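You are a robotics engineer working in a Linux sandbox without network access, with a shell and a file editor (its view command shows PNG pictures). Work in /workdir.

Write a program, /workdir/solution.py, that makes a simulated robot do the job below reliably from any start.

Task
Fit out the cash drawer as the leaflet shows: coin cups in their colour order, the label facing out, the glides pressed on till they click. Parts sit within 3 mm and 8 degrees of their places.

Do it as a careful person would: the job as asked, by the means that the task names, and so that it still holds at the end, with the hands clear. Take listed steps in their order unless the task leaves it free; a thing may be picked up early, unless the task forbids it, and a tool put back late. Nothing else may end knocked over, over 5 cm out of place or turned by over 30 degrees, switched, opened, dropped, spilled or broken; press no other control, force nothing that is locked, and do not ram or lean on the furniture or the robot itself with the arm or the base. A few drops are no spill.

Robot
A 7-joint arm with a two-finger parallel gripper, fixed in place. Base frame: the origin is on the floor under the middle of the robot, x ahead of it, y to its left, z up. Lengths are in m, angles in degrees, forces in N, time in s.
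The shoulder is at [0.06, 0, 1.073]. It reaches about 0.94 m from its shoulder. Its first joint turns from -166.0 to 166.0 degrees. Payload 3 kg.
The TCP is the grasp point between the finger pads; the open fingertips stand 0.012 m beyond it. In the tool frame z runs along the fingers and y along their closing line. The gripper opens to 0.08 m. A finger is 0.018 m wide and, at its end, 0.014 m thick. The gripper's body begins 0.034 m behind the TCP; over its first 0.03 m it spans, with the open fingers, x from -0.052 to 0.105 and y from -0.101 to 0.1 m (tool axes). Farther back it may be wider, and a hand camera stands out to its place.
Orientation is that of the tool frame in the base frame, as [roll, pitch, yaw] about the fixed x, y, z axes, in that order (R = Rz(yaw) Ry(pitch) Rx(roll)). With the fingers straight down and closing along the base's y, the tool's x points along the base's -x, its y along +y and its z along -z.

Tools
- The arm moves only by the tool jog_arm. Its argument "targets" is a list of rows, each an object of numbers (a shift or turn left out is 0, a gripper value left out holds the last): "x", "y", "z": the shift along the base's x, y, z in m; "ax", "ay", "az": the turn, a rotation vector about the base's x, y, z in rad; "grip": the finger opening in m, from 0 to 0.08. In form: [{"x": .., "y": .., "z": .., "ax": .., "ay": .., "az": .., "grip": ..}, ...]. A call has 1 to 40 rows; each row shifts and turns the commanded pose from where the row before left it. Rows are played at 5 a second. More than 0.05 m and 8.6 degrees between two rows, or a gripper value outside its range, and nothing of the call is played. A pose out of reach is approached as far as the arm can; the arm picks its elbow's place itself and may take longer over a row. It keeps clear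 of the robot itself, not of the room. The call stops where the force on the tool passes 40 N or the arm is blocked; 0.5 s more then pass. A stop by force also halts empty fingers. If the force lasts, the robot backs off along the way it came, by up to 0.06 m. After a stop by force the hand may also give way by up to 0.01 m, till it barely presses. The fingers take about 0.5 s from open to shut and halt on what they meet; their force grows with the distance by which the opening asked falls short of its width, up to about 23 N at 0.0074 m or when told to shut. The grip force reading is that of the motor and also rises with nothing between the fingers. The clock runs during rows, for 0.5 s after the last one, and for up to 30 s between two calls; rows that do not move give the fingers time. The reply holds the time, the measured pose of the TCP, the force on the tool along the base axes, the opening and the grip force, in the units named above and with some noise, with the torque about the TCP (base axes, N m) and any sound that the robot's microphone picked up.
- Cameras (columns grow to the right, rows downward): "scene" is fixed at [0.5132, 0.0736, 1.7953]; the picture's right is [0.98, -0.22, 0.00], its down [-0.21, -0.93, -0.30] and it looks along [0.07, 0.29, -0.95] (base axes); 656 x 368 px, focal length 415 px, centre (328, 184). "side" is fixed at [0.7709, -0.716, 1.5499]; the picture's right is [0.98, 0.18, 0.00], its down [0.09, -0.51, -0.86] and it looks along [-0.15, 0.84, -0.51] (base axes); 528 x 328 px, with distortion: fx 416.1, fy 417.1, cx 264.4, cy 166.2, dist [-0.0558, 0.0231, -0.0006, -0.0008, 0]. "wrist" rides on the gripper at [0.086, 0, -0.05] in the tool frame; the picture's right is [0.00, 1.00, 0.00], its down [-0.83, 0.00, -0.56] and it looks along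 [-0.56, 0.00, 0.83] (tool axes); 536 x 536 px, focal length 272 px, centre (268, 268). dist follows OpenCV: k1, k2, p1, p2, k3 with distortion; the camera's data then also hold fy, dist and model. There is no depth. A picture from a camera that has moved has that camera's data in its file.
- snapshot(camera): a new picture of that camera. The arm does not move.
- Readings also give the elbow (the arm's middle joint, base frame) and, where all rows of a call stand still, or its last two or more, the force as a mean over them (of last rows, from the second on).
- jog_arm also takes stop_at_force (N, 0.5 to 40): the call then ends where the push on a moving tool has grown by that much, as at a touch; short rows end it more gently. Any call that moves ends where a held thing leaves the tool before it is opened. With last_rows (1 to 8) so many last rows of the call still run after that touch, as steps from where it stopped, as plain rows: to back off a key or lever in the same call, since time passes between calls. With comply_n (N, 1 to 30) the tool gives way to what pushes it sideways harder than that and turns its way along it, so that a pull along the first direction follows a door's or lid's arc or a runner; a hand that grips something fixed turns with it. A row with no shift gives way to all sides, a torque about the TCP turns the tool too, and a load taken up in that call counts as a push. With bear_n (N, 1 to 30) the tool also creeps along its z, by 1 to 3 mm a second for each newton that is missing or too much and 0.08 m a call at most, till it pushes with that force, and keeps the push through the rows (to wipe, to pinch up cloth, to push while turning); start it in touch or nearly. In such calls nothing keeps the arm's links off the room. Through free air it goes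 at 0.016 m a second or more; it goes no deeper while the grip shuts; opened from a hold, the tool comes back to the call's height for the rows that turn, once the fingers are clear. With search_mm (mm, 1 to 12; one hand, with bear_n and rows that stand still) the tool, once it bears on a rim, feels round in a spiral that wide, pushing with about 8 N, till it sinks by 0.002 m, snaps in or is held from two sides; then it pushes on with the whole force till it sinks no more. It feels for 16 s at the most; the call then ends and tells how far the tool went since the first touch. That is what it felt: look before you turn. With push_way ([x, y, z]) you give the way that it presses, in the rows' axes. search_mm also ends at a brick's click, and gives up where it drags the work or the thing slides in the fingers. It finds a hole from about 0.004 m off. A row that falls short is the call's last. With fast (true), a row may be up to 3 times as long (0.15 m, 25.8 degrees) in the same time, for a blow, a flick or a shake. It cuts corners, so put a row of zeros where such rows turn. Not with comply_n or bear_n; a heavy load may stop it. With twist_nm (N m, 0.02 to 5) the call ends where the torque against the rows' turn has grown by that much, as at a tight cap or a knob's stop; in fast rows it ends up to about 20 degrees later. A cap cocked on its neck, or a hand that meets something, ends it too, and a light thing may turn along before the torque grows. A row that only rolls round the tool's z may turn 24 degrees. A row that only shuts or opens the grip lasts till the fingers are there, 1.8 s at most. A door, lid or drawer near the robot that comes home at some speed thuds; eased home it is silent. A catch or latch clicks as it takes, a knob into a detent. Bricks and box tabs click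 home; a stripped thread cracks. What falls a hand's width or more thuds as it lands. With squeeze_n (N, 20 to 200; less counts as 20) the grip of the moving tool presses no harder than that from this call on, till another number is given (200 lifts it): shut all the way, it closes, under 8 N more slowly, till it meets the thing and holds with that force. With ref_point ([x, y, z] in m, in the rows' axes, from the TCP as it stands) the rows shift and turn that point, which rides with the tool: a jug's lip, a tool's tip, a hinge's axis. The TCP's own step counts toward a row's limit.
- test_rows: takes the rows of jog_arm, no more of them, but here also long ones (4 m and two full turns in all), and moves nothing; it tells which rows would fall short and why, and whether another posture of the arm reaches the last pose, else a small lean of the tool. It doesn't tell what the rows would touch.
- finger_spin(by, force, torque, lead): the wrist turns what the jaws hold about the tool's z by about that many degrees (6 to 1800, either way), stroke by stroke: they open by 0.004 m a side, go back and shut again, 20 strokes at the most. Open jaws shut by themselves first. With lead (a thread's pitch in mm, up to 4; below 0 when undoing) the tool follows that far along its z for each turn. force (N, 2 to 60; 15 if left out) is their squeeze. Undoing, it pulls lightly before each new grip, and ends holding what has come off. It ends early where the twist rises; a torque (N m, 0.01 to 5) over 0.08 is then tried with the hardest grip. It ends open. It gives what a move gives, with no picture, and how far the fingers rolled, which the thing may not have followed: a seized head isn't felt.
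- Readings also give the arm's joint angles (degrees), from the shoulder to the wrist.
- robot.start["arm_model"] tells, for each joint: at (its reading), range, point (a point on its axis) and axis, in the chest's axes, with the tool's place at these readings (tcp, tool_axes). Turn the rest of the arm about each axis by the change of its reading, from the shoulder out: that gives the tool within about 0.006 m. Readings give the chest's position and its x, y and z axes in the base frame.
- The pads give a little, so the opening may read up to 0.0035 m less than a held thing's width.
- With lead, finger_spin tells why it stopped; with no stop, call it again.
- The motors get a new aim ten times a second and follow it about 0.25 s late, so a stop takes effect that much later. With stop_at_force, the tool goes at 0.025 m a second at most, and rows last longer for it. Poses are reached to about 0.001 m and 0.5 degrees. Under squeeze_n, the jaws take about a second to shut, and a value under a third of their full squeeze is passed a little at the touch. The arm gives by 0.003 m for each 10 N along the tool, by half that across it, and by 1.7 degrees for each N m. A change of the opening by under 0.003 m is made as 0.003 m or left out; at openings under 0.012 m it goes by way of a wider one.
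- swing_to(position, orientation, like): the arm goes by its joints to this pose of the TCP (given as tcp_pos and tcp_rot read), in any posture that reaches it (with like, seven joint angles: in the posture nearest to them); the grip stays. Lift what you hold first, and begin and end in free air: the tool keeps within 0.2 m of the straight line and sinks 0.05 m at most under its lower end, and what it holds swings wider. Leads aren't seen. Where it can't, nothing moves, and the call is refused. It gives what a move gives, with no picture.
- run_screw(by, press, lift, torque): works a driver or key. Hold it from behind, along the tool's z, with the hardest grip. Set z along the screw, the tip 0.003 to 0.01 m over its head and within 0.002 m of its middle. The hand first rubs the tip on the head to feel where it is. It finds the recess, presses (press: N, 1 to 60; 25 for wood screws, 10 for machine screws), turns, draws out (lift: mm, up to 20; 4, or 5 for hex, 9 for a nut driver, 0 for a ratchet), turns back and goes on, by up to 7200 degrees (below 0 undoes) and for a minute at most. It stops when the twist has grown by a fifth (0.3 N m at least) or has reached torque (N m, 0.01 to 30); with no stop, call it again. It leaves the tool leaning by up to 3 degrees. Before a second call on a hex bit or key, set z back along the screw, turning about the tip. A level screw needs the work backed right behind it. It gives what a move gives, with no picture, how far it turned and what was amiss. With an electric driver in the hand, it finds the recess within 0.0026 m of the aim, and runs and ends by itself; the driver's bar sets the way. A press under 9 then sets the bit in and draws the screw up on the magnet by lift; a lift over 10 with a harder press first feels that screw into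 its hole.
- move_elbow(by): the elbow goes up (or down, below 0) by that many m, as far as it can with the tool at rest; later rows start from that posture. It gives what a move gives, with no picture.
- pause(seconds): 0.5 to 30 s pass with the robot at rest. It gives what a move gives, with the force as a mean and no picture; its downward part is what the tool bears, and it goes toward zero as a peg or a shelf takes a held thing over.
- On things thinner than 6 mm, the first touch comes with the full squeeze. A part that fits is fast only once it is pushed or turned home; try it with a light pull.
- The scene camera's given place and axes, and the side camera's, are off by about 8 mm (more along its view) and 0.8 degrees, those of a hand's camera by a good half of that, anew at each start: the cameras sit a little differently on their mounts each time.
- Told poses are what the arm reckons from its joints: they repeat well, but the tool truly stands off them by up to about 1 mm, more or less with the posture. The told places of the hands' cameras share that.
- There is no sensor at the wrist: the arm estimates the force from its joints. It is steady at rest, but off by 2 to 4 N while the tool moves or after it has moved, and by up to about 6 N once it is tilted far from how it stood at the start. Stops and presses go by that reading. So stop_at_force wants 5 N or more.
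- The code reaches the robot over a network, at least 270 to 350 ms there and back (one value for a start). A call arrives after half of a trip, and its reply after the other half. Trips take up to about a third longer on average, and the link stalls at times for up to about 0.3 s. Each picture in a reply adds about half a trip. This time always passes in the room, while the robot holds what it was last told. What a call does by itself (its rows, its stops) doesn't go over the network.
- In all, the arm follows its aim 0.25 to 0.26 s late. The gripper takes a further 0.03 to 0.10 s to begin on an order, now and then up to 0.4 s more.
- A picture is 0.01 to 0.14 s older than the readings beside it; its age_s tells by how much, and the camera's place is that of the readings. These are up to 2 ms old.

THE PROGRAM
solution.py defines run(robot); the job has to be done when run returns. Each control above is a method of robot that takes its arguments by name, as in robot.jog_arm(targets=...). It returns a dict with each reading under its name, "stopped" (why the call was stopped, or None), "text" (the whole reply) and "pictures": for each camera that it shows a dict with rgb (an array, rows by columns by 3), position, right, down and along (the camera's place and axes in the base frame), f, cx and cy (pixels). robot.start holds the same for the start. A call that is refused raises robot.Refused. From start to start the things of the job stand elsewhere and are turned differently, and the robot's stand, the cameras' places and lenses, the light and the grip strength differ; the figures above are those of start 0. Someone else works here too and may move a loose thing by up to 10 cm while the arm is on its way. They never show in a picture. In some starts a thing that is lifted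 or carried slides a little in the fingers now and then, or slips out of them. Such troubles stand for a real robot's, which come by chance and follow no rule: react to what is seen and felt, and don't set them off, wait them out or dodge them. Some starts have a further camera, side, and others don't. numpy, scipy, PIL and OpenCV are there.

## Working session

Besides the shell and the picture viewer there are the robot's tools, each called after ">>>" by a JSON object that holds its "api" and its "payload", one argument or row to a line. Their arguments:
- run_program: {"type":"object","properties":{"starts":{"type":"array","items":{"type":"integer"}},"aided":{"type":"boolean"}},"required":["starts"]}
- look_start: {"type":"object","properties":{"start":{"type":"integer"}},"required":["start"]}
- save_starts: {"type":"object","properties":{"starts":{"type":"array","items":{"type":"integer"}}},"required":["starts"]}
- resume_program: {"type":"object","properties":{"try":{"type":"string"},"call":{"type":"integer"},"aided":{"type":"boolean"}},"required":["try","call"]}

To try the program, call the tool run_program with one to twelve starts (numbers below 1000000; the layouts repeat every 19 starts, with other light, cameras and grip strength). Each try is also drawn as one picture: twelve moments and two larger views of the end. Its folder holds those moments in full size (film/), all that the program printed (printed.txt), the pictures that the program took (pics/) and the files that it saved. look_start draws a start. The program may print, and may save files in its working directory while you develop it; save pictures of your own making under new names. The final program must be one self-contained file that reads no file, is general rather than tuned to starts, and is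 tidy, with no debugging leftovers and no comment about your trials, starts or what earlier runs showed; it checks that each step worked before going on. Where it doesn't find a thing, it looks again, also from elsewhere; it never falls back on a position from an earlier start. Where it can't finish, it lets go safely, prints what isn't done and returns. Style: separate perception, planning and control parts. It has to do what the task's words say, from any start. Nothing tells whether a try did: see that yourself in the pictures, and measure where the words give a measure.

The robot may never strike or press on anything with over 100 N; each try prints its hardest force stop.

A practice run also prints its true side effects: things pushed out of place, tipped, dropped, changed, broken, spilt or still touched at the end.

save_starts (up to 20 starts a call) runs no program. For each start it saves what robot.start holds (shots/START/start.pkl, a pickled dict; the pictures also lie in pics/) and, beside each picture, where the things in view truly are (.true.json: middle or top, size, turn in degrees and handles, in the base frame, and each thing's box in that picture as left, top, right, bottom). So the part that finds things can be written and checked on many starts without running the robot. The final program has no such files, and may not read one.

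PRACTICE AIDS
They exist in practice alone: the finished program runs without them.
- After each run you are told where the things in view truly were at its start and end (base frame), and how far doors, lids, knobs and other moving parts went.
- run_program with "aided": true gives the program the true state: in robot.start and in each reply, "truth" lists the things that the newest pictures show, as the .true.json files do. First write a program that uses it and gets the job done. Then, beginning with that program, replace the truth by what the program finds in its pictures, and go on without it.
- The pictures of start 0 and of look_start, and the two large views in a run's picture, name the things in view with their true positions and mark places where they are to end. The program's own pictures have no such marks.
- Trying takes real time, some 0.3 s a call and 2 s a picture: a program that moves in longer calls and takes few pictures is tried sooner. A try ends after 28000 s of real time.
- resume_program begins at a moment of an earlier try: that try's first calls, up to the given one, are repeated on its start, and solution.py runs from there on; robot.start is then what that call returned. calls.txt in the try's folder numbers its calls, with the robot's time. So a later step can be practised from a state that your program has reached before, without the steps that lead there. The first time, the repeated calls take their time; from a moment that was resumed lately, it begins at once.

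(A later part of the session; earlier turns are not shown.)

```bash
cd /workdir; cat > dev/a3.py <<'E'
import pickle, numpy as np
s=pickle.load(open('shots/0/start.pkl','rb'))
p=s['pictures']['scene']; q=s['pictures']['side']
c=np.sqrt(.5)
def ray(p,x,y): 
    d=p['along']+p['right']*(x-p['cx'])/p['f']+p['down']*(y-p['cy'])/p['f']; return d/np.linalg.norm(d)
def bp(x,y,z):
    d=ray(p,x/3.5+150,y/3.5); P=p['position']+d*(z-p['position'][2])/d[2]
    return np.array([c*(P[0]-P[1])-.110,c*(P[0]+P[1])-.557,P[2]]).round(3)
for n,(x,y,z) in dict(bl=(525,312,.80),br=(895,527,.80),fr=(752,752,.8),fl=(370,517,.8),leafL=(510,245,.8),leafR=(975,538,.8),leafTR=(1210,178,1.03),pull=(480,770,.77),lab=(355,668,.783)).items(): print(n,bp(x,y,z))
def tri(a,b):
    d1=ray(p,*a);d2=ray(q,*b)
    t=np.linalg.lstsq(np.c_[d1,-d2],q['position']-p['position'],rcond=None)[0]
    P=p['position']+t[0]*d1
    return np.array([c*(P[0]-P[1])-.110,c*(P[0]+P[1])-.557,P[2]]).round(3)
print(tri((1210/3.5+150,178/3.5),(423,97)))
print(tri((510/3.5+150,245/3.5),(278,157)))
E
python3 dev/a3.py
cat > solution.py <<'E'
import numpy as np
from scipy.spatial.transform import Rotation as Rot
C=np.sqrt(.5)
S=np.array([[C,C,0],[-C,C,0],[0,0,1]])
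def ori(phi,pitch=0):
    a=np.radians(phi); l=np.array([np.cos(a),np.sin(a),0]); z=np.array([0,0,-1.]); x=-l
    R=np.c_[x,np.cross(z,x),z]
    return S@R@Rot.from_euler('y',pitch,degrees=True).as_matrix()
def run(robot):
    st={'r':robot.start}
    T=robot.start['truth']; print(T)
    if isinstance(T,dict): T=T['things']
    O=np.array([t['centre'] for t in T if t['name']=='drawer pull'][0]); O[2]=0
    def go(p,R):
        r=st['r']; p0=np.array(r['tcp_pos']); R0=Rot.from_euler('xyz',r['tcp_rot'],degrees=True)
        d=O+S@np.array(p)-p0; w=(Rot.from_matrix(R)*R0.inv()).as_rotvec()
        n=int(max(1,np.ceil(np.linalg.norm(d)/.04),np.ceil(np.degrees(np.linalg.norm(w))/8)))
        rows=[dict(x=d[0]/n,y=d[1]/n,z=d[2]/n,ax=w[0]/n,ay=w[1]/n,az=w[2]/n)]*n
        st['r']=robot.jog_arm(targets=rows); print(p,st['r']['text'],list(st['r'].get('pictures',{})), list(st['r']))
    def look(p,phi,pitch=0):
        go(p,ori(phi,pitch)); 
        r=robot.snapshot(camera='wrist'); print(r['text'])
    look([0,.12,1.05],90)
    look([0,.17,1.0],90,-15)
    look([-.1,.24,1.0],90,-15)
    look([.1,.24,1.0],90,-15)
    look([.1,.22,.92],90,-15)
    look([0,.22,.92],90,-15)
    look([-.1,.22,.92],90,-15)
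    look([0,.12,.92],90)
E
```

```text
bl [-0.172  0.307  0.8  ]
br [0.157 0.303 0.8  ]
fr [0.154 0.101 0.8  ]
fl [-0.175  0.103  0.8  ]
leafL [-0.214  0.35   0.8  ]
leafR [0.211 0.327 0.8  ]
leafTR [0.218 0.504 1.03 ]
pull [-0.006 -0.007  0.77 ]
lab [-0.122  0.005  0.783]
[0.218 0.48  1.058]
[-0.258  0.401  0.696]
```

>>> {"api": "run_program", "payload": {
  "starts": [0],
  "aided": true
}}

```text
start 0: the program ran to its end; ended at 16 s after 16 calls; force stops 0; side effects: none; picture: runs/003_start0/film.png
truly, at the start (base frame, m): long divider middle [0.342, 0.655, 0.767], turned 45.0 degrees; cross divider middle [0.425, 0.569, 0.767], turned 45.0 degrees; cross divider middle [0.397, 0.598, 0.767], turned 45.0 degrees; cross divider middle [0.368, 0.626, 0.767], turned 45.0 degrees; yellow coin cup middle [0.772, 0.267, 0.775], turned -48.0 degrees; note weight middle [0.759, 0.128, 0.77], turned 31.0 degrees; red coin cup middle [0.664, 0.172, 0.775], turned -45.0 degrees; note weight middle [0.813, 0.154, 0.77], turned 46.0 degrees; green coin cup middle [0.812, 0.326, 0.775], turned -44.0 degrees; note weight middle [0.847, 0.197, 0.77], turned -133.0 degrees; blue coin cup middle [0.72, 0.226, 0.775], turned -55.0 degrees; note weight middle [0.886, 0.266, 0.77], turned -166.0 degrees; drawer lock middle [0.552, 0.241, 0.767], turned -45.0 degrees; drawer pull middle [0.472, 0.316, 0.759], turned -45.0 degrees; cash label middle [0.398, 0.398, 0.764], turned -45.0 degrees; drawer glide middle [0.238, 0.603, 0.764], turned -8.0 degrees
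truly, at the end (base frame, m): long divider middle [0.342, 0.655, 0.767], turned 45.0 degrees; cross divider middle [0.425, 0.569, 0.767], turned 45.0 degrees; cross divider middle [0.397, 0.598, 0.767], turned 45.0 degrees; cross divider middle [0.368, 0.626, 0.767], turned 45.0 degrees; yellow coin cup middle [0.772, 0.267, 0.775], turned -48.0 degrees; note weight middle [0.759, 0.128, 0.77], turned 31.0 degrees; red coin cup middle [0.664, 0.172, 0.775], turned -45.0 degrees; note weight middle [0.813, 0.154, 0.77], turned 46.0 degrees; green coin cup middle [0.812, 0.326, 0.775], turned -44.0 degrees; note weight middle [0.847, 0.197, 0.77], turned -133.0 degrees; blue coin cup middle [0.72, 0.226, 0.775], turned -55.0 degrees; note weight middle [0.886, 0.266, 0.77], turned -166.0 degrees; drawer lock middle [0.552, 0.241, 0.767], turned -45.0 degrees; drawer pull middle [0.472, 0.316, 0.759], turned -45.0 degrees; cash label middle [0.398, 0.398, 0.764], turned -45.0 degrees; drawer glide middle [0.269, 0.535, 0.764], turned 42.0 degrees
9.2, 13.8, 37.7, -21.9]
elbow: [0.2719, 0.155, 1.2671]
joints allow a turn about the tool's z of: [160.0, -220.0]
chest position: [0.0, -0.0002, 1.073]
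chest axes: [[1.0, 0.0, 0.0001], [0.0, 1.0, 0.0], [-0.0001, 0.0, 1.0]] [] ['stopped', 'text', 'clock', 'tcp_pos', 'tcp_rot', 'force', 'wrist_torque', 'opening', 'finger_force', 'joint angles', 'elbow', "joints allow a turn about the tool's z of", 'chest position', 'chest axes', 'truth', 'pictures']
taken
[0, 0.22, 0.92] clock: 11.8
tcp_pos: [0.628, 0.4712, 0.9202]
tcp_rot: [-179.9, 14.7, -135.1]
force: [1.3, 0.3, 2.5]
wrist_torque: [0.01, 0.24, -0.05]
opening: 0.0799
finger_force: 0.1
joint angles: [47.4, 36.4, -9.1, 93.6, 10.7, 36.1, -12.1]
elbow: [0.2411, 0.177, 1.2789]
joints allow a turn about the tool's z of: [150.0, -230.0]
chest position: [0.0002, -0.0002, 1.073]
chest axes: [[1.0, 0.0, -0.0001], [0.0, 1.0, 0.0], [0.0001, 0.0, 1.0]] [] ['stopped', 'text', 'clock', 'tcp_pos', 'tcp_rot', 'force', 'wrist_torque', 'opening', 'finger_force', 'joint angles', 'elbow', "joints allow a turn about the tool's z of", 'chest position', 'chest axes', 'truth', 'pictures']
taken
[-0.1, 0.22, 0.92] clock: 13.7
tcp_pos: [0.5555, 0.5428, 0.9193]
tcp_rot: [179.9, 15.0, -135.1]
force: [0.7, 1.9, 0.6]
wrist_torque: [0.02, 0.15, -0.16]
opening: 0.0799
finger_force: 0.0
joint angles: [57.1, 36.0, -10.8, 94.8, 9.3, 35.0, -2.8]
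elbow: [0.2092, 0.2029, 1.281]
joints allow a turn about the tool's z of: [140.0, -240.0]
chest position: [0.0001, -0.0002, 1.073]
chest axes: [[1.0, 0.0001, 0.0], [-0.0001, 1.0, 0.0], [0.0, 0.0, 1.0]] [] ['stopped', 'text', 'clock', 'tcp_pos', 'tcp_rot', 'force', 'wrist_torque', 'opening', 'finger_force', 'joint angles', 'elbow', "joints allow a turn about the tool's z of", 'chest position', 'chest axes', 'truth', 'pictures']
taken
[0, 0.12, 0.92] clock: 15.7
tcp_pos: [0.5575, 0.4003, 0.9207]
tcp_rot: [179.9, 0.2, -134.8]
force: [-1.3, 2.1, 0.3]
wrist_torque: [-0.07, -0.11, -0.11]
opening: 0.0799
finger_force: 0.0
joint angles: [49.9, 25.8, -12.1, 106.7, 7.2, 48.0, -11.0]
elbow: [0.209, 0.1501, 1.3221]
joints allow a turn about the tool's z of: [160.0, -210.0]
chest position: [0.0001, -0.0001, 1.073]
chest axes: [[1.0, 0.0, 0.0], [0.0, 1.0, -0.0001], [0.0, 0.0001, 1.0]] [] ['stopped', 'text', 'clock', 'tcp_pos', 'tcp_rot', 'force', 'wrist_torque', 'opening', 'finger_force', 'joint angles', 'elbow', "joints allow a turn about the tool's z of", 'chest position', 'chest axes', 'truth', 'pictures']
taken
```

```bash
cd /workdir; ls runs/003_start0 runs/003_start0/pics; head -c 1500 runs/003_start0/printed.txt | tail -c 600; cat runs/003_start0/calls.txt | cut -c1-200 | head -5; cat > dev/mont.py <<'E'
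import sys, cv2, numpy as np
# mont.py out cols scale files...
out,cols,sc=sys.argv[1],int(sys.argv[2]),float(sys.argv[3])
ims=[]
for f in sys.argv[4:]:
    crop=None
    if ':' in f: f,c=f.split(':'); crop=[int(x) for x in c.split(',')]
    im=cv2.imread(f)
    if crop: im=im[crop[1]:crop[3],crop[0]:crop[2]]
    ims.append(cv2.resize(im,None,fx=sc,fy=sc,interpolation=cv2.INTER_CUBIC if sc>=1 else cv2.INTER_AREA))
h=max(i.shape[0] for i in ims); w=max(i.shape[1] for i in ims)
ims=[cv2.copyMakeBorder(i,0,h-i.shape[0],0,w-i.shape[1],cv2.BORDER_CONSTANT) for i in ims]
while len(ims)%cols: ims.append(np.zeros_like(ims[0]))
cv2.imwrite(out,np.vstack([np.hstack(ims[r:r+cols]) for r in range(0,len(ims),cols)]))
E
python3 dev/mont.py view/a.png 3 1 $(ls runs/003_start0/pics/*wrist.png | tail -8)
```

```text
runs/003_start0:
calls.txt
film
film.png
pics
printed.txt
solution.py

runs/003_start0/pics:
000_scene.json
000_scene.png
000_side.json
000_side.png
000_wrist.json
000_wrist.png
002_wrist.json
002_wrist.png
004_wrist.json
004_wrist.png
007_wrist.json
007_wrist.png
009_wrist.json
009_wrist.png
011_wrist.json
011_wrist.png
014_wrist.json
014_wrist.png
016_wrist.json
016_wrist.png
018_wrist.json
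018_wrist.png
e': [0.664, 0.172, 0.775], 'size': [0.06, 0.044, 0.046], 'yaw': -45.0, 'tilt': 0, 'foot_top_z': [0.752, 0.798]}, {'name': 'note weight', 'centre': [0.813, 0.154, 0.77], 'size': [0.028, 0.087, 0.037], 'yaw': 46.0, 'tilt': 0, 'foot_top_z': [0.752, 0.789]}, {'name': 'green coin cup', 'centre': [0.812, 0.326, 0.775], 'size': [0.06, 0.044, 0.046], 'yaw': -44.0, 'tilt': 0, 'foot_top_z': [0.752, 0.798]}, {'name': 'note weight', 'centre': [0.847, 0.197, 0.77], 'size': [0.028, 0.087, 0.037], 'yaw': -133.0, 'tilt': 0, 'foot_top_z': [0.752, 0.789]}, {'name': 'blue coin cup', 'centre': [0.72, 0.226, 0.7751 2.3 s jog_arm
2 2.6 s snapshot
3 3.9 s jog_arm
4 4.2 s snapshot
5 5.9 s jog_arm
```

View /workdir/view/a.png

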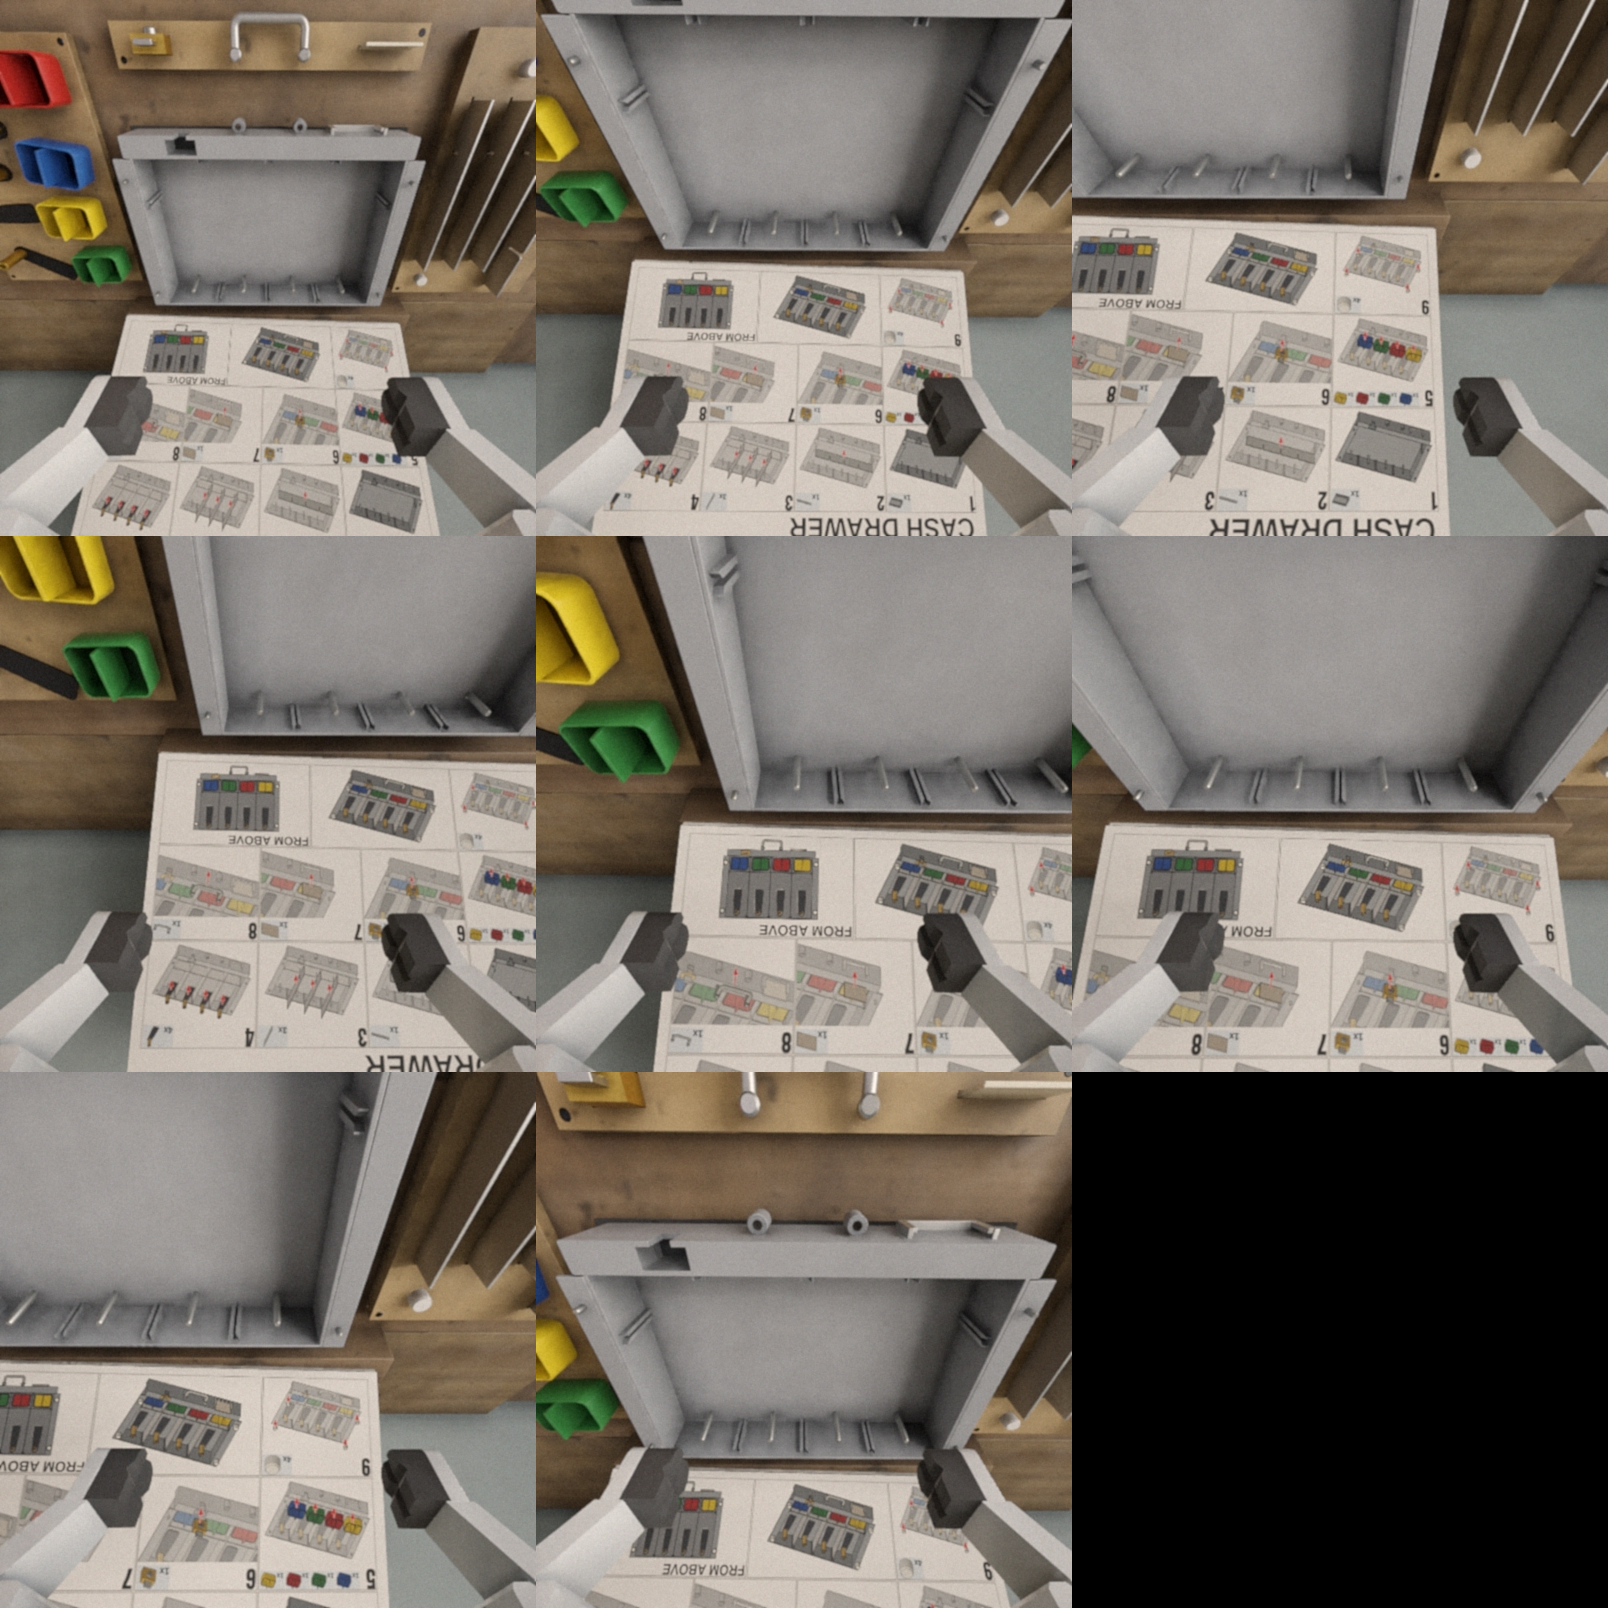

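```bash
cd /workdir; cat > dev/xlib.py <<'E'
import numpy as np, pickle
from scipy.spatial.transform import Rotation as Rot
C=np.sqrt(.5)
S=np.array([[C,C,0],[-C,C,0],[0,0,1]])
def ori(phi,pitch=0):
    a=np.radians(phi); l=np.array([np.cos(a),np.sin(a),0]); z=np.array([0,0,-1.]); x=-l
    R=np.c_[x,np.cross(z,x),z]
    return S@R@Rot.from_euler('y',pitch,degrees=True).as_matrix()
class X:
    def __init__(s,robot,O):
        s.robot=robot; s.r=robot.start; s.O=np.array(O,float); s.shots=[]
        R=S.T@Rot.from_euler('xyz',s.r['tcp_rot'],degrees=True).as_matrix()
        s.phi=np.degrees(np.arctan2(-R[1,0],-R[0,0])); s.phi=(s.phi+60)%360-60
    def pos(s): return S.T@(np.array(s.r['tcp_pos'])-s.O)
    def seg(s,p,R,step=.04,**kw):
        r=s.r; p0=np.array(r['tcp_pos']); R0=Rot.from_euler('xyz',r['tcp_rot'],degrees=True)
        d=s.O+S@np.array(p)-p0; w=(Rot.from_matrix(R)*R0.inv()).as_rotvec()
        n=min(40,int(max(1,np.ceil(np.linalg.norm(d)/step),np.ceil(np.degrees(np.linalg.norm(w))/8))))
        rows=[dict(x=d[0]/n,y=d[1]/n,z=d[2]/n,ax=w[0]/n,ay=w[1]/n,az=w[2]/n)]*n
        s.r=s.robot.jog_arm(targets=rows,**kw)
        if s.r['stopped']: print('STOP',s.r['stopped'])
    def go(s,p,phi,pitch=0,**kw):
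        if abs(phi-s.phi)>150: s.seg(s.pos(),ori((phi+s.phi)/2,0))
        s.seg(p,ori(phi,pitch),**kw); s.phi=phi
    def grip(s,g,**kw):
        s.r=s.robot.jog_arm(targets=[dict(grip=g)],**kw)
    def snap(s,name,cam='wrist'):
        s.r=s.robot.pause(seconds=.5)
        r=s.robot.snapshot(camera=cam); p=dict(r['pictures'][cam]); p['name']=name; p['tcp']=s.r['tcp_pos']; p['rot']=s.r['tcp_rot']; p['O']=s.O; p['truth']=r.get('truth'); p['q']=s.r['joint angles']; p['opening']=s.r['opening']
        s.shots.append(p); print(len(s.shots)-1,name,s.pos().round(4),s.r['tcp_rot'],s.r['joint angles'])
        return p
    def look(s,name,p,phi,pitch=0):
        s.go(p,phi,pitch); return s.snap(name)
    def save(s): pickle.dump(s.shots,open('shots.pkl','wb'))
def origin(robot):
    T=robot.start['truth']
    c=np.array([t['centre'] for t in T if t['name']=='drawer pull'][0]); c[2]=0
    return c
E
cat dev/xlib.py > solution.py; cat >> solution.py <<'E'
def run(robot):
    x=X(robot,origin(robot))
    x.look('over',[0,.15,1.0],90,10)
    # leaflet
    for u in (-.15,-.05,.05,.15): x.look('leaf',[u,.39,1.03],90,-25)
    for u in (.15,.05,-.05,-.15): x.look('leaf',[u,.345,.945],90,-25)
    for u in (-.13,0,.13): x.look('leaf',[u,.315,.875],90,-10)
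    # rear wall
    for u in (.12,0,-.12): x.look('rear',[u,.27,.835],90,0)
    # front wall outside
    for u in (-.11,0,.11): x.look('front',[u,.09,.835],90,0)
    for u in (.11,0,-.11): x.look('frontlow',[u,.045,.825],90,-20)
    # front board
    for u in (-.11,0,.11): x.look('board',[u,-.01,.815],90,0)
    for u in (.11,0,-.11): x.look('boardlow',[u,-.04,.79],90,-15)
    x.go([0,0,.9],90)
    x.look('rside',[.14,.15,.835],0,0)
    x.look('rside',[.14,.27,.835],0,0)
    x.look('cups',[.24,.20,.85],0,0)
    x.look('cups',[.24,.08,.85],0,0)
    x.look('weights',[.35,.08,.85],0,0)
    x.look('weights',[.35,.20,.85],0,0)
    x.look('weights',[.33,.15,.97],0,10)
    x.look('lockside',[.10,0,.82],0,0)
    x.look('pullside',[-.02,0,.81],0,0)
    x.go([0,.1,.9],90)
    x.look('lside',[-.14,.15,.835],180,0)
    x.look('lside',[-.14,.27,.835],180,0)
    x.look('div',[-.19,.2,.835],180,0)
    x.look('div',[-.19,.08,.835],180,0)
    x.look('div',[-.31,.08,.835],180,0)
    x.look('div',[-.31,.2,.835],180,0)
    x.look('div',[-.28,.15,.97],180,10)
    x.go([-.1,.12,.9],270)
    for u in (-.11,0,.11): x.look('frontin',[u,.12,.835],270,0)
    for u in (.11,0,-.11): x.look('boardin',[u,.0,.83],270,0)
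    x.save()
E
```

```text
(no output)
```

>>> {"api": "run_program", "payload": {
  "starts": [0],
  "aided": true
}}

```text
start 0: the program ran to its end; ended at 177 s after 150 calls; force stops 0; side effects: none; picture: runs/004_start0/film.png
truly, at the start (base frame, m): long divider middle [0.342, 0.655, 0.767], turned 45.0 degrees; cross divider middle [0.425, 0.569, 0.767], turned 45.0 degrees; cross divider middle [0.397, 0.598, 0.767], turned 45.0 degrees; cross divider middle [0.368, 0.626, 0.767], turned 45.0 degrees; yellow coin cup middle [0.772, 0.267, 0.775], turned -48.0 degrees; note weight middle [0.759, 0.128, 0.77], turned 31.0 degrees; red coin cup middle [0.664, 0.172, 0.775], turned -45.0 degrees; note weight middle [0.813, 0.154, 0.77], turned 46.0 degrees; green coin cup middle [0.812, 0.326, 0.775], turned -44.0 degrees; note weight middle [0.847, 0.197, 0.77], turned -133.0 degrees; blue coin cup middle [0.72, 0.226, 0.775], turned -55.0 degrees; note weight middle [0.886, 0.266, 0.77], turned -166.0 degrees; drawer lock middle [0.552, 0.241, 0.767], turned -45.0 degrees; drawer pull middle [0.472, 0.316, 0.759], turned -45.0 degrees; cash label middle [0.398, 0.398, 0.764], turned -45.0 degrees; drawer glide middle [0.238, 0.603, 0.764], turned -8.0 degrees
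truly, at the end (base frame, m): long divider middle [0.342, 0.655, 0.767], turned 45.0 degrees; cross divider middle [0.425, 0.569, 0.767], turned 45.0 degrees; cross divider middle [0.397, 0.598, 0.767], turned 45.0 degrees; cross divider middle [0.368, 0.626, 0.767], turned 45.0 degrees; yellow coin cup middle [0.772, 0.267, 0.775], turned -48.0 degrees; note weight middle [0.759, 0.128, 0.77], turned 31.0 degrees; red coin cup middle [0.664, 0.172, 0.775], turned -45.0 degrees; note weight middle [0.813, 0.154, 0.77], turned 46.0 degrees; green coin cup middle [0.812, 0.326, 0.775], turned -44.0 degrees; note weight middle [0.847, 0.197, 0.77], turned -133.0 degrees; blue coin cup middle [0.72, 0.226, 0.775], turned -55.0 degrees; note weight middle [0.886, 0.266, 0.77], turned -166.0 degrees; drawer lock middle [0.552, 0.241, 0.767], turned -45.0 degrees; drawer pull middle [0.472, 0.316, 0.759], turned -45.0 degrees; cash label middle [0.398, 0.398, 0.764], turned -45.0 degrees; drawer glide middle [0.238, 0.603, 0.764], turned -8.0 degrees
14.7, -135.3] [21.3, 24.8, 7.8, 140.0, 38.0, 1.7, -54.7]
25 boardlow [-6.000e-04 -4.020e-02  7.898e-01] [-179.9, 15.0, -134.8] [35.8, 23.2, 8.0, 145.1, 40.9, -4.0, -43.6]
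26 boardlow [-0.1103 -0.0403  0.79  ] [-180.0, 15.0, -135.0] [60.5, 23.4, -1.6, 145.3, 43.4, -4.4, -29.5]
27 rside [0.1384 0.1501 0.834 ] [179.8, 0.0, 135.0] [60.5, 52.3, -40.9, 89.4, 40.2, 53.6, 51.1]
28 rside [0.1399 0.2642 0.8349] [179.9, 0.0, 135.0] [40.4, 79.0, -35.6, 30.1, 36.1, 76.3, 67.9]
29 cups [0.2394 0.1994 0.8501] [-179.9, 0.0, 135.1] [43.6, 66.3, -40.7, 57.9, 40.1, 68.1, 52.0]
30 cups [0.2403 0.0805 0.85  ] [-179.9, 0.0, 135.1] [56.0, 48.9, -45.7, 96.4, 42.1, 53.5, 38.6]
31 weights [0.3504 0.0794 0.8498] [-179.9, 0.0, 135.1] [40.7, 56.8, -43.1, 79.5, 41.3, 60.1, 34.7]
32 weights [0.3498 0.1759 0.8501] [179.8, 0.0, 134.9] [22.6, 79.9, -35.6, 25.4, 35.8, 79.2, 52.9]
33 weights [0.3307 0.1491 0.97  ] [179.9, -9.9, 134.8] [25.8, 63.4, -37.0, 39.4, 40.2, 90.4, 48.0]
34 lockside [9.940e-02 3.000e-04 8.199e-01] [-179.8, -0.5, 134.8] [74.0, 34.3, -44.9, 125.7, 42.6, 36.8, 43.1]
35 pullside [-1.990e-02  3.000e-04  8.102e-01] [-180.0, 0.5, 135.2] [87.8, 32.4, -44.1, 130.7, 43.0, 32.3, 55.0]
36 lside [-0.141   0.1502  0.835 ] [179.8, 0.3, -45.1] [60.2, 38.9, -10.0, 98.9, 9.7, 43.1, -89.6]
37 lside [-0.1399  0.2698  0.8347] [-179.9, 0.0, -45.0] [55.5, 63.9, -9.9, 53.1, 9.9, 63.6, -88.3]
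38 div [-0.1896  0.2012  0.8353] [-179.9, -0.1, -45.0] [63.2, 48.5, -11.0, 81.6, 10.6, 50.8, -85.9]
39 div [-0.19    0.0797  0.8356] [-179.9, -0.1, -45.0] [67.3, 30.2, -10.8, 114.6, 9.1, 35.9, -84.4]
40 div [-0.3101  0.0799  0.8343] [179.9, -0.1, -45.0] [76.2, 35.1, -9.5, 105.9, 8.4, 39.8, -73.2]
41 div [-0.3096  0.2004  0.8353] [179.9, -0.1, -45.0] [69.2, 54.3, -8.0, 70.5, 7.8, 55.8, -74.9]
42 div [-0.2803  0.15    0.97  ] [179.8, -9.8, -44.8] [76.3, 34.7, -14.6, 84.4, -1.1, 65.1, -70.7]
43 frontin [-0.1102  0.1203  0.8355] [-179.9, 0.1, 44.9] [48.2, 33.6, 0.6, 107.6, -0.3, 38.9, -175.9]
44 frontin [-0.      0.1198  0.835 ] [179.7, -0.2, 44.9] [40.4, 33.9, -1.5, 107.3, 0.9, 38.5, -186.5]
45 frontin [0.1095 0.12   0.8353] [180.0, 0.0, 44.9] [32.3, 36.9, -3.1, 101.8, 2.8, 41.4, -197.2]
46 boardin [1.103e-01 4.000e-04 8.294e-01] [180.0, 0.0, 44.9] [28.7, 22.9, -2.6, 128.1, 2.0, 29.0, -200.3]
47 boardin [0.000e+00 1.000e-04 8.302e-01] [-179.9, 0.0, 45.2] [39.0, 19.7, -1.4, 133.4, 1.2, 26.9, -188.6]
48 boardin [-1.100e-01 -6.000e-04  8.303e-01] [179.9, 0.0, 45.0] [47.7, 19.3, 1.8, 134.1, -1.5, 26.6, -174.3]
```

```bash
cd /workdir; ls runs/004_start0; head -26 runs/004_start0/printed.txt; cat > dev/sh.py <<'E'
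import sys, cv2, numpy as np, pickle
# sh.py run cols scale idx[:x0,y0,x1,y1]...   (crop in raw pixels; shown turned by 180 degrees unless -n)
a=sys.argv[1:]; flip=True
if a[0]=='-n': flip=False; a=a[1:]
S=pickle.load(open(f'{a[0]}/shots.pkl','rb')); cols,sc=int(a[1]),float(a[2]); ims=[]
for f in a[3:]:
    crop=None
    if ':' in f: f,c=f.split(':'); crop=[int(x) for x in c.split(',')]
    im=S[int(f)]['rgb'][:,:,::-1]
    if crop: im=im[crop[1]:crop[3],crop[0]:crop[2]]
    im=cv2.resize(im,None,fx=sc,fy=sc,interpolation=cv2.INTER_CUBIC if sc>=1 else cv2.INTER_AREA)
    if flip: im=im[::-1,::-1]
    im=np.ascontiguousarray(im); cv2.putText(im,f+' '+str(S[int(f)].get('name','')),(4,14),0,.5,(0,255,255),1); ims.append(im)
h=max(i.shape[0] for i in ims); w=max(i.shape[1] for i in ims)
ims=[cv2.copyMakeBorder(i,0,h-i.shape[0],0,w-i.shape[1],cv2.BORDER_CONSTANT) for i in ims]
while len(ims)%cols: ims.append(np.zeros_like(ims[0]))
cv2.imwrite('view/a.png',np.vstack([np.hstack(ims[r:r+cols]) for r in range(0,len(ims),cols)]))
E
python3 dev/sh.py runs/004_start0 3 1 1 2 3 4 5 6 7 8 11
```

```text
calls.txt
film
film.png
pics
printed.txt
shots.pkl
solution.py
0 over [-1.000e-04  1.504e-01  1.000e+00] [180.0, -10.0, -135.1] [47.8, 31.5, -10.7, 83.1, 4.5, 75.9, -8.3]
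1 leaf [-0.1188  0.339   1.0238] [-179.6, 17.6, -134.8] [50.6, 64.8, -6.4, 28.5, 4.6, 69.3, 2.7]
2 leaf [-0.1112  0.3427  1.0241] [-179.7, 18.6, -134.9] [50.1, 64.2, -6.3, 29.9, 4.8, 67.5, 2.1]
3 leaf [-0.0977  0.3451  1.0249] [-180.0, 19.1, -135.0] [48.9, 65.0, -6.0, 28.4, 5.1, 67.5, 1.1]
4 leaf [-0.0736  0.3475  1.0254] [-179.9, 19.7, -134.9] [47.0, 65.3, -5.3, 28.2, 4.9, 67.0, -0.6]
5 leaf [0.1392 0.3439 0.9478] [-179.9, 24.8, -135.1] [29.6, 74.2, 3.4, 25.0, 3.5, 56.9, -16.4]
6 leaf [0.0501 0.345  0.9449] [179.9, 25.2, -134.7] [33.8, 59.5, 5.3, 52.7, -0.5, 43.0, -9.5]
7 leaf [-0.0497  0.3444  0.9454] [180.0, 24.8, -135.2] [41.9, 56.5, 3.2, 57.9, -2.9, 40.9, 0.0]
8 leaf [-0.1499  0.3451  0.9447] [180.0, 24.8, -135.2] [50.0, 58.0, 1.3, 55.0, -5.3, 42.4, 8.8]
9 leaf [-0.1298  0.3153  0.875 ] [179.9, 10.3, -134.7] [48.0, 65.5, 2.9, 46.4, -3.7, 57.9, 5.4]
10 leaf [-0.0009  0.3152  0.8753] [-179.9, 10.0, -135.1] [38.8, 66.2, 3.2, 45.0, -2.6, 58.9, -4.0]
11 leaf [0.0769 0.3136 0.8748] [179.9, 9.9, -135.1] [33.8, 76.2, 3.5, 26.6, -1.6, 67.5, -10.2]
12 rear [0.1206 0.2695 0.8355] [179.9, 0.1, -134.9] [30.9, 76.3, 1.8, 29.6, -1.7, 74.1, -13.2]
13 rear [1.000e-04 2.711e-01 8.353e-01] [179.9, 0.1, -135.0] [38.7, 63.7, 2.5, 52.7, -2.5, 63.5, -4.1]
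14 rear [-0.1199  0.2693  0.8344] [-179.8, -0.3, -135.0] [47.1, 63.2, 3.2, 53.8, -3.4, 63.4, 5.0]
15 front [-0.1103  0.0898  0.8355] [-179.8, -0.1, -135.0] [46.7, 29.7, 2.4, 114.8, -2.3, 35.7, 5.6]
16 front [4.000e-04 9.000e-02 8.347e-01] [179.9, 0.3, -134.8] [37.1, 29.9, 1.5, 114.5, -1.0, 35.2, -6.0]
17 front [0.1101 0.09   0.8349] [-180.0, -0.2, -135.1] [28.4, 33.0, 0.2, 108.9, -0.3, 38.3, -16.1]
18 frontlow [0.1096 0.045  0.8253] [-180.0, 20.0, -135.3] [14.8, 27.5, 12.9, 130.9, 10.5, 3.4, -29.8]
19 frontlow [5.000e-04 4.500e-02 8.251e-01] [179.9, 20.0, -134.9] [33.3, 24.8, 5.9, 135.9, 11.1, -0.4, -18.0]
20 frontlow [-0.1102  0.0449  0.8249] [179.9, 19.9, -134.9] [57.5, 24.7, -5.6, 136.4, 12.3, -0.8, -4.7]
21 board [-0.1099 -0.0098  0.8141] [-179.9, 0.2, -135.0] [63.7, 21.2, -12.5, 135.6, 10.9, 23.8, -3.0]
22 board [ 6.000e-04 -1.070e-02  8.154e-01] [-179.9, 0.2, -135.0] [52.3, 21.4, -13.5, 135.2, 11.9, 24.2, -16.2]
23 board [ 0.1102 -0.0096  0.8146] [179.8, 0.0, -134.9] [40.7, 24.6, -14.0, 129.5, 13.2, 27.3, -28.8]
24 boardlow [ 0.1102 -0.04    0.7903] [179.9, 14.7, -135.3] [21.3, 24.8, 7.8, 140.0, 38.0, 1.7, -54.7]
25 boardlow [-6.000e-04 -4.020e-02  7.898e-01] [-179.9, 15.0, -134.8] [35.8, 23.2, 8.0, 145.1, 40.9, -4.0, -43.6]
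```

View /workdir/view/a.png

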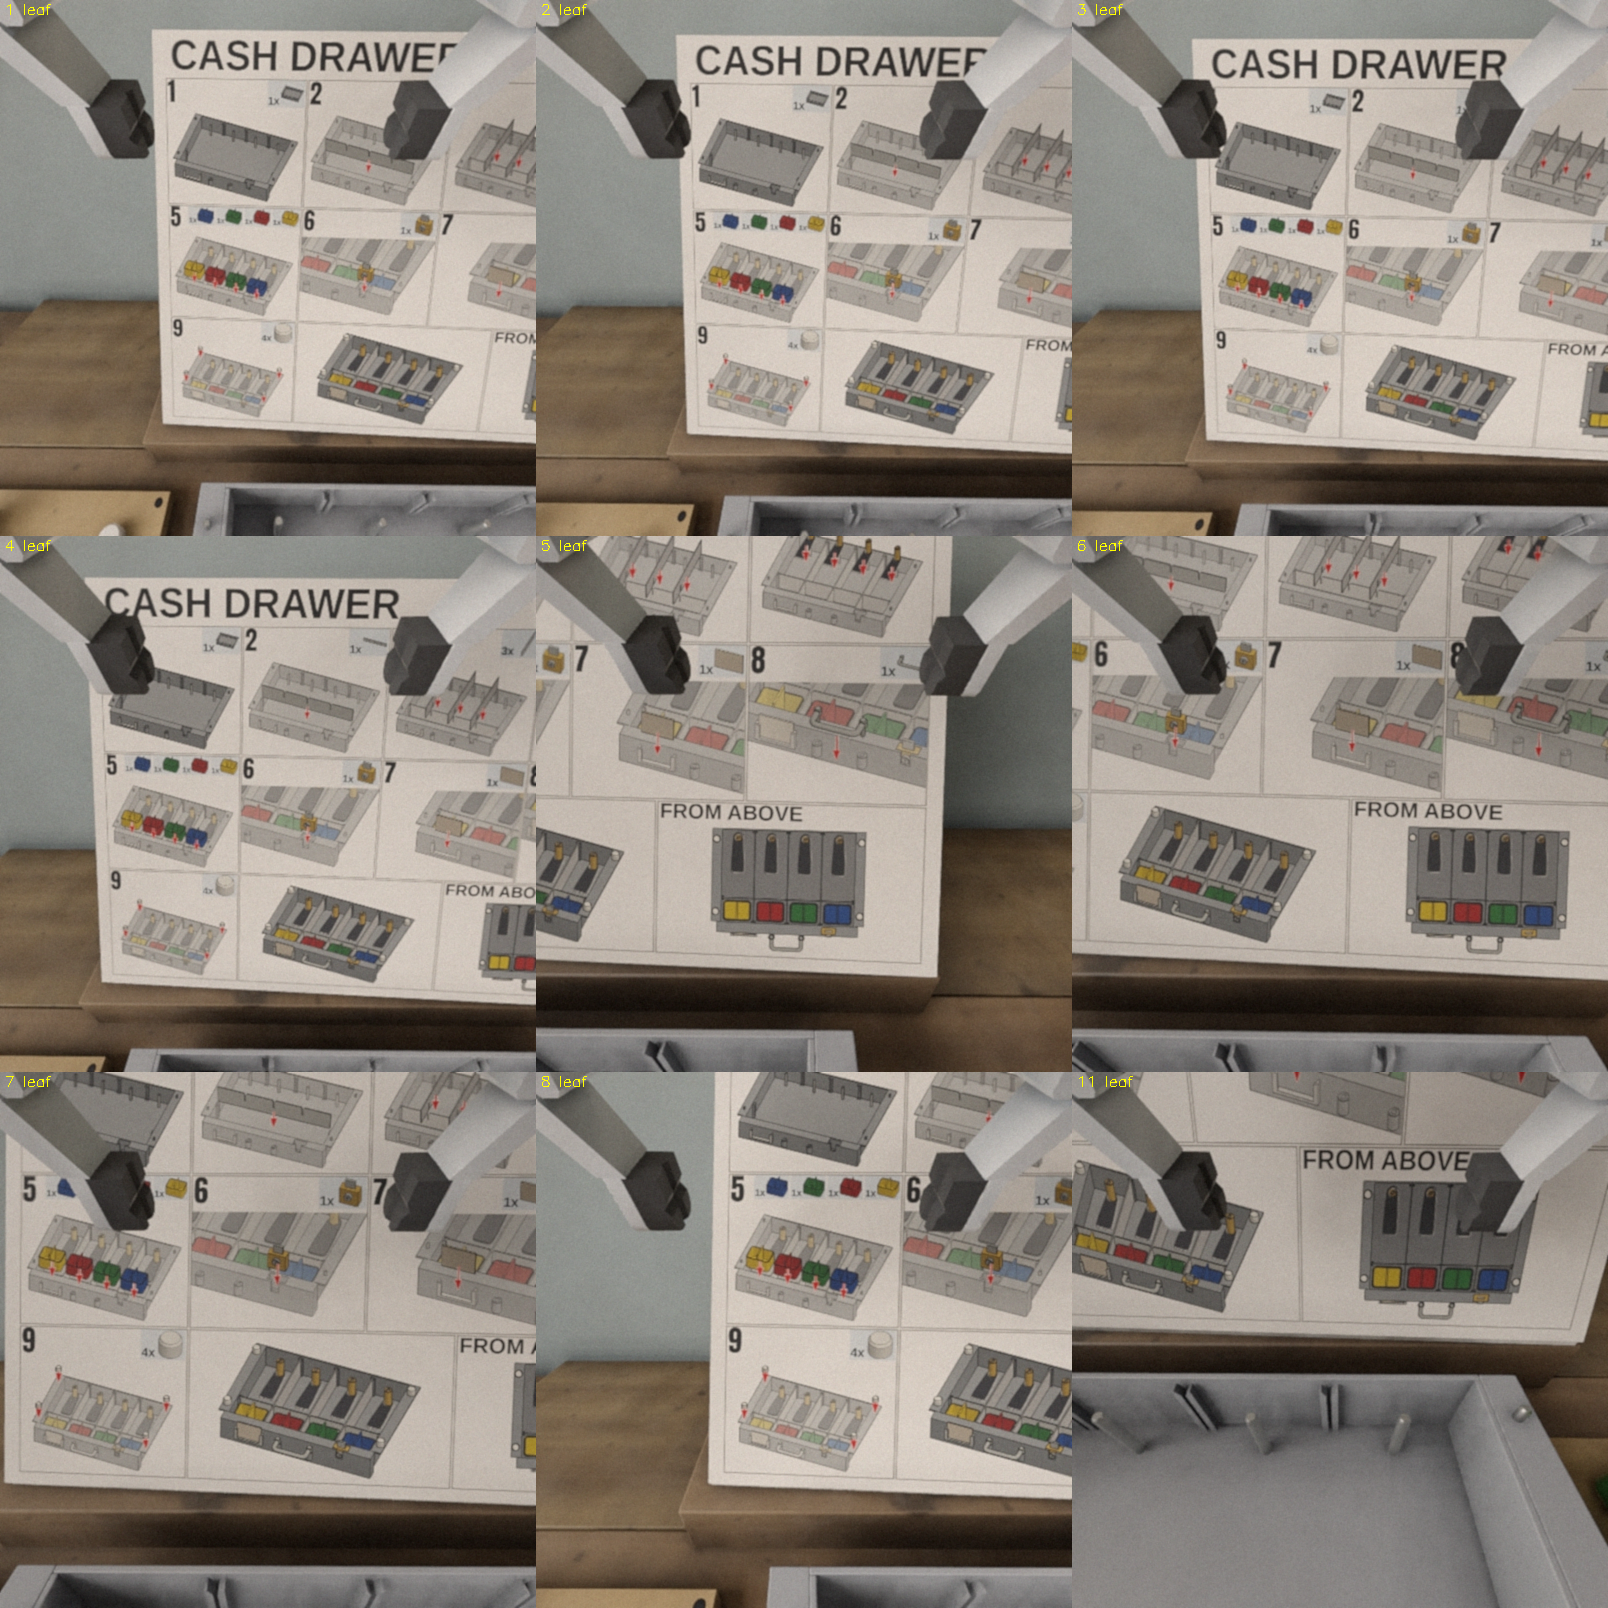

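```bash
cd /workdir; python3 dev/sh.py runs/004_start0 3 1.4 15:68,60,468,380 16:68,60,468,380 17:68,60,468,380 20:68,60,468,380 19:68,60,468,380 18:68,60,468,380 26:68,60,468,380 25:68,60,468,380 24:68,60,468,380
```

```text
(no output)
```

View /workdir/view/a.png

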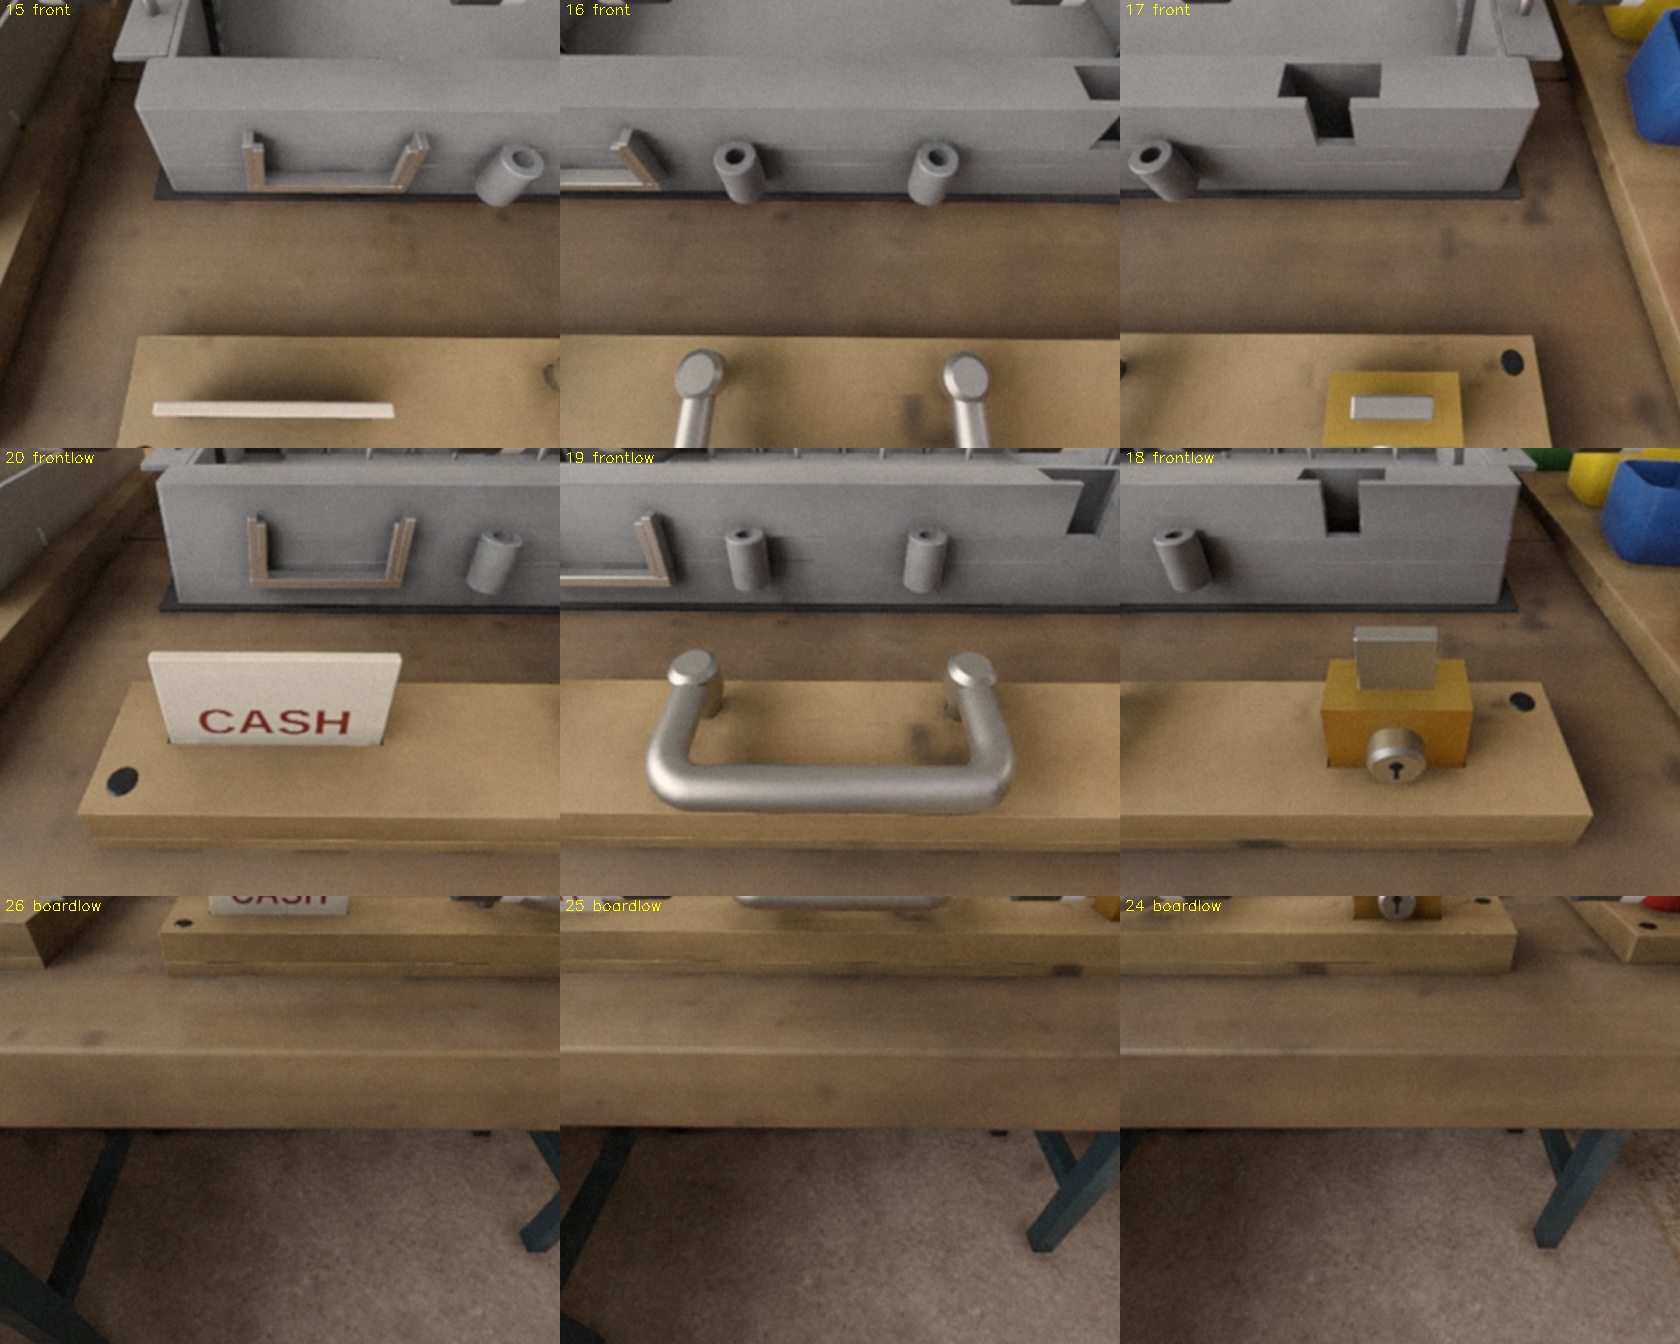

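```bash
cd /workdir; python3 dev/sh.py runs/004_start0 3 1 13 27 29 31 33 34 35 38 39
```

```text
(no output)
```

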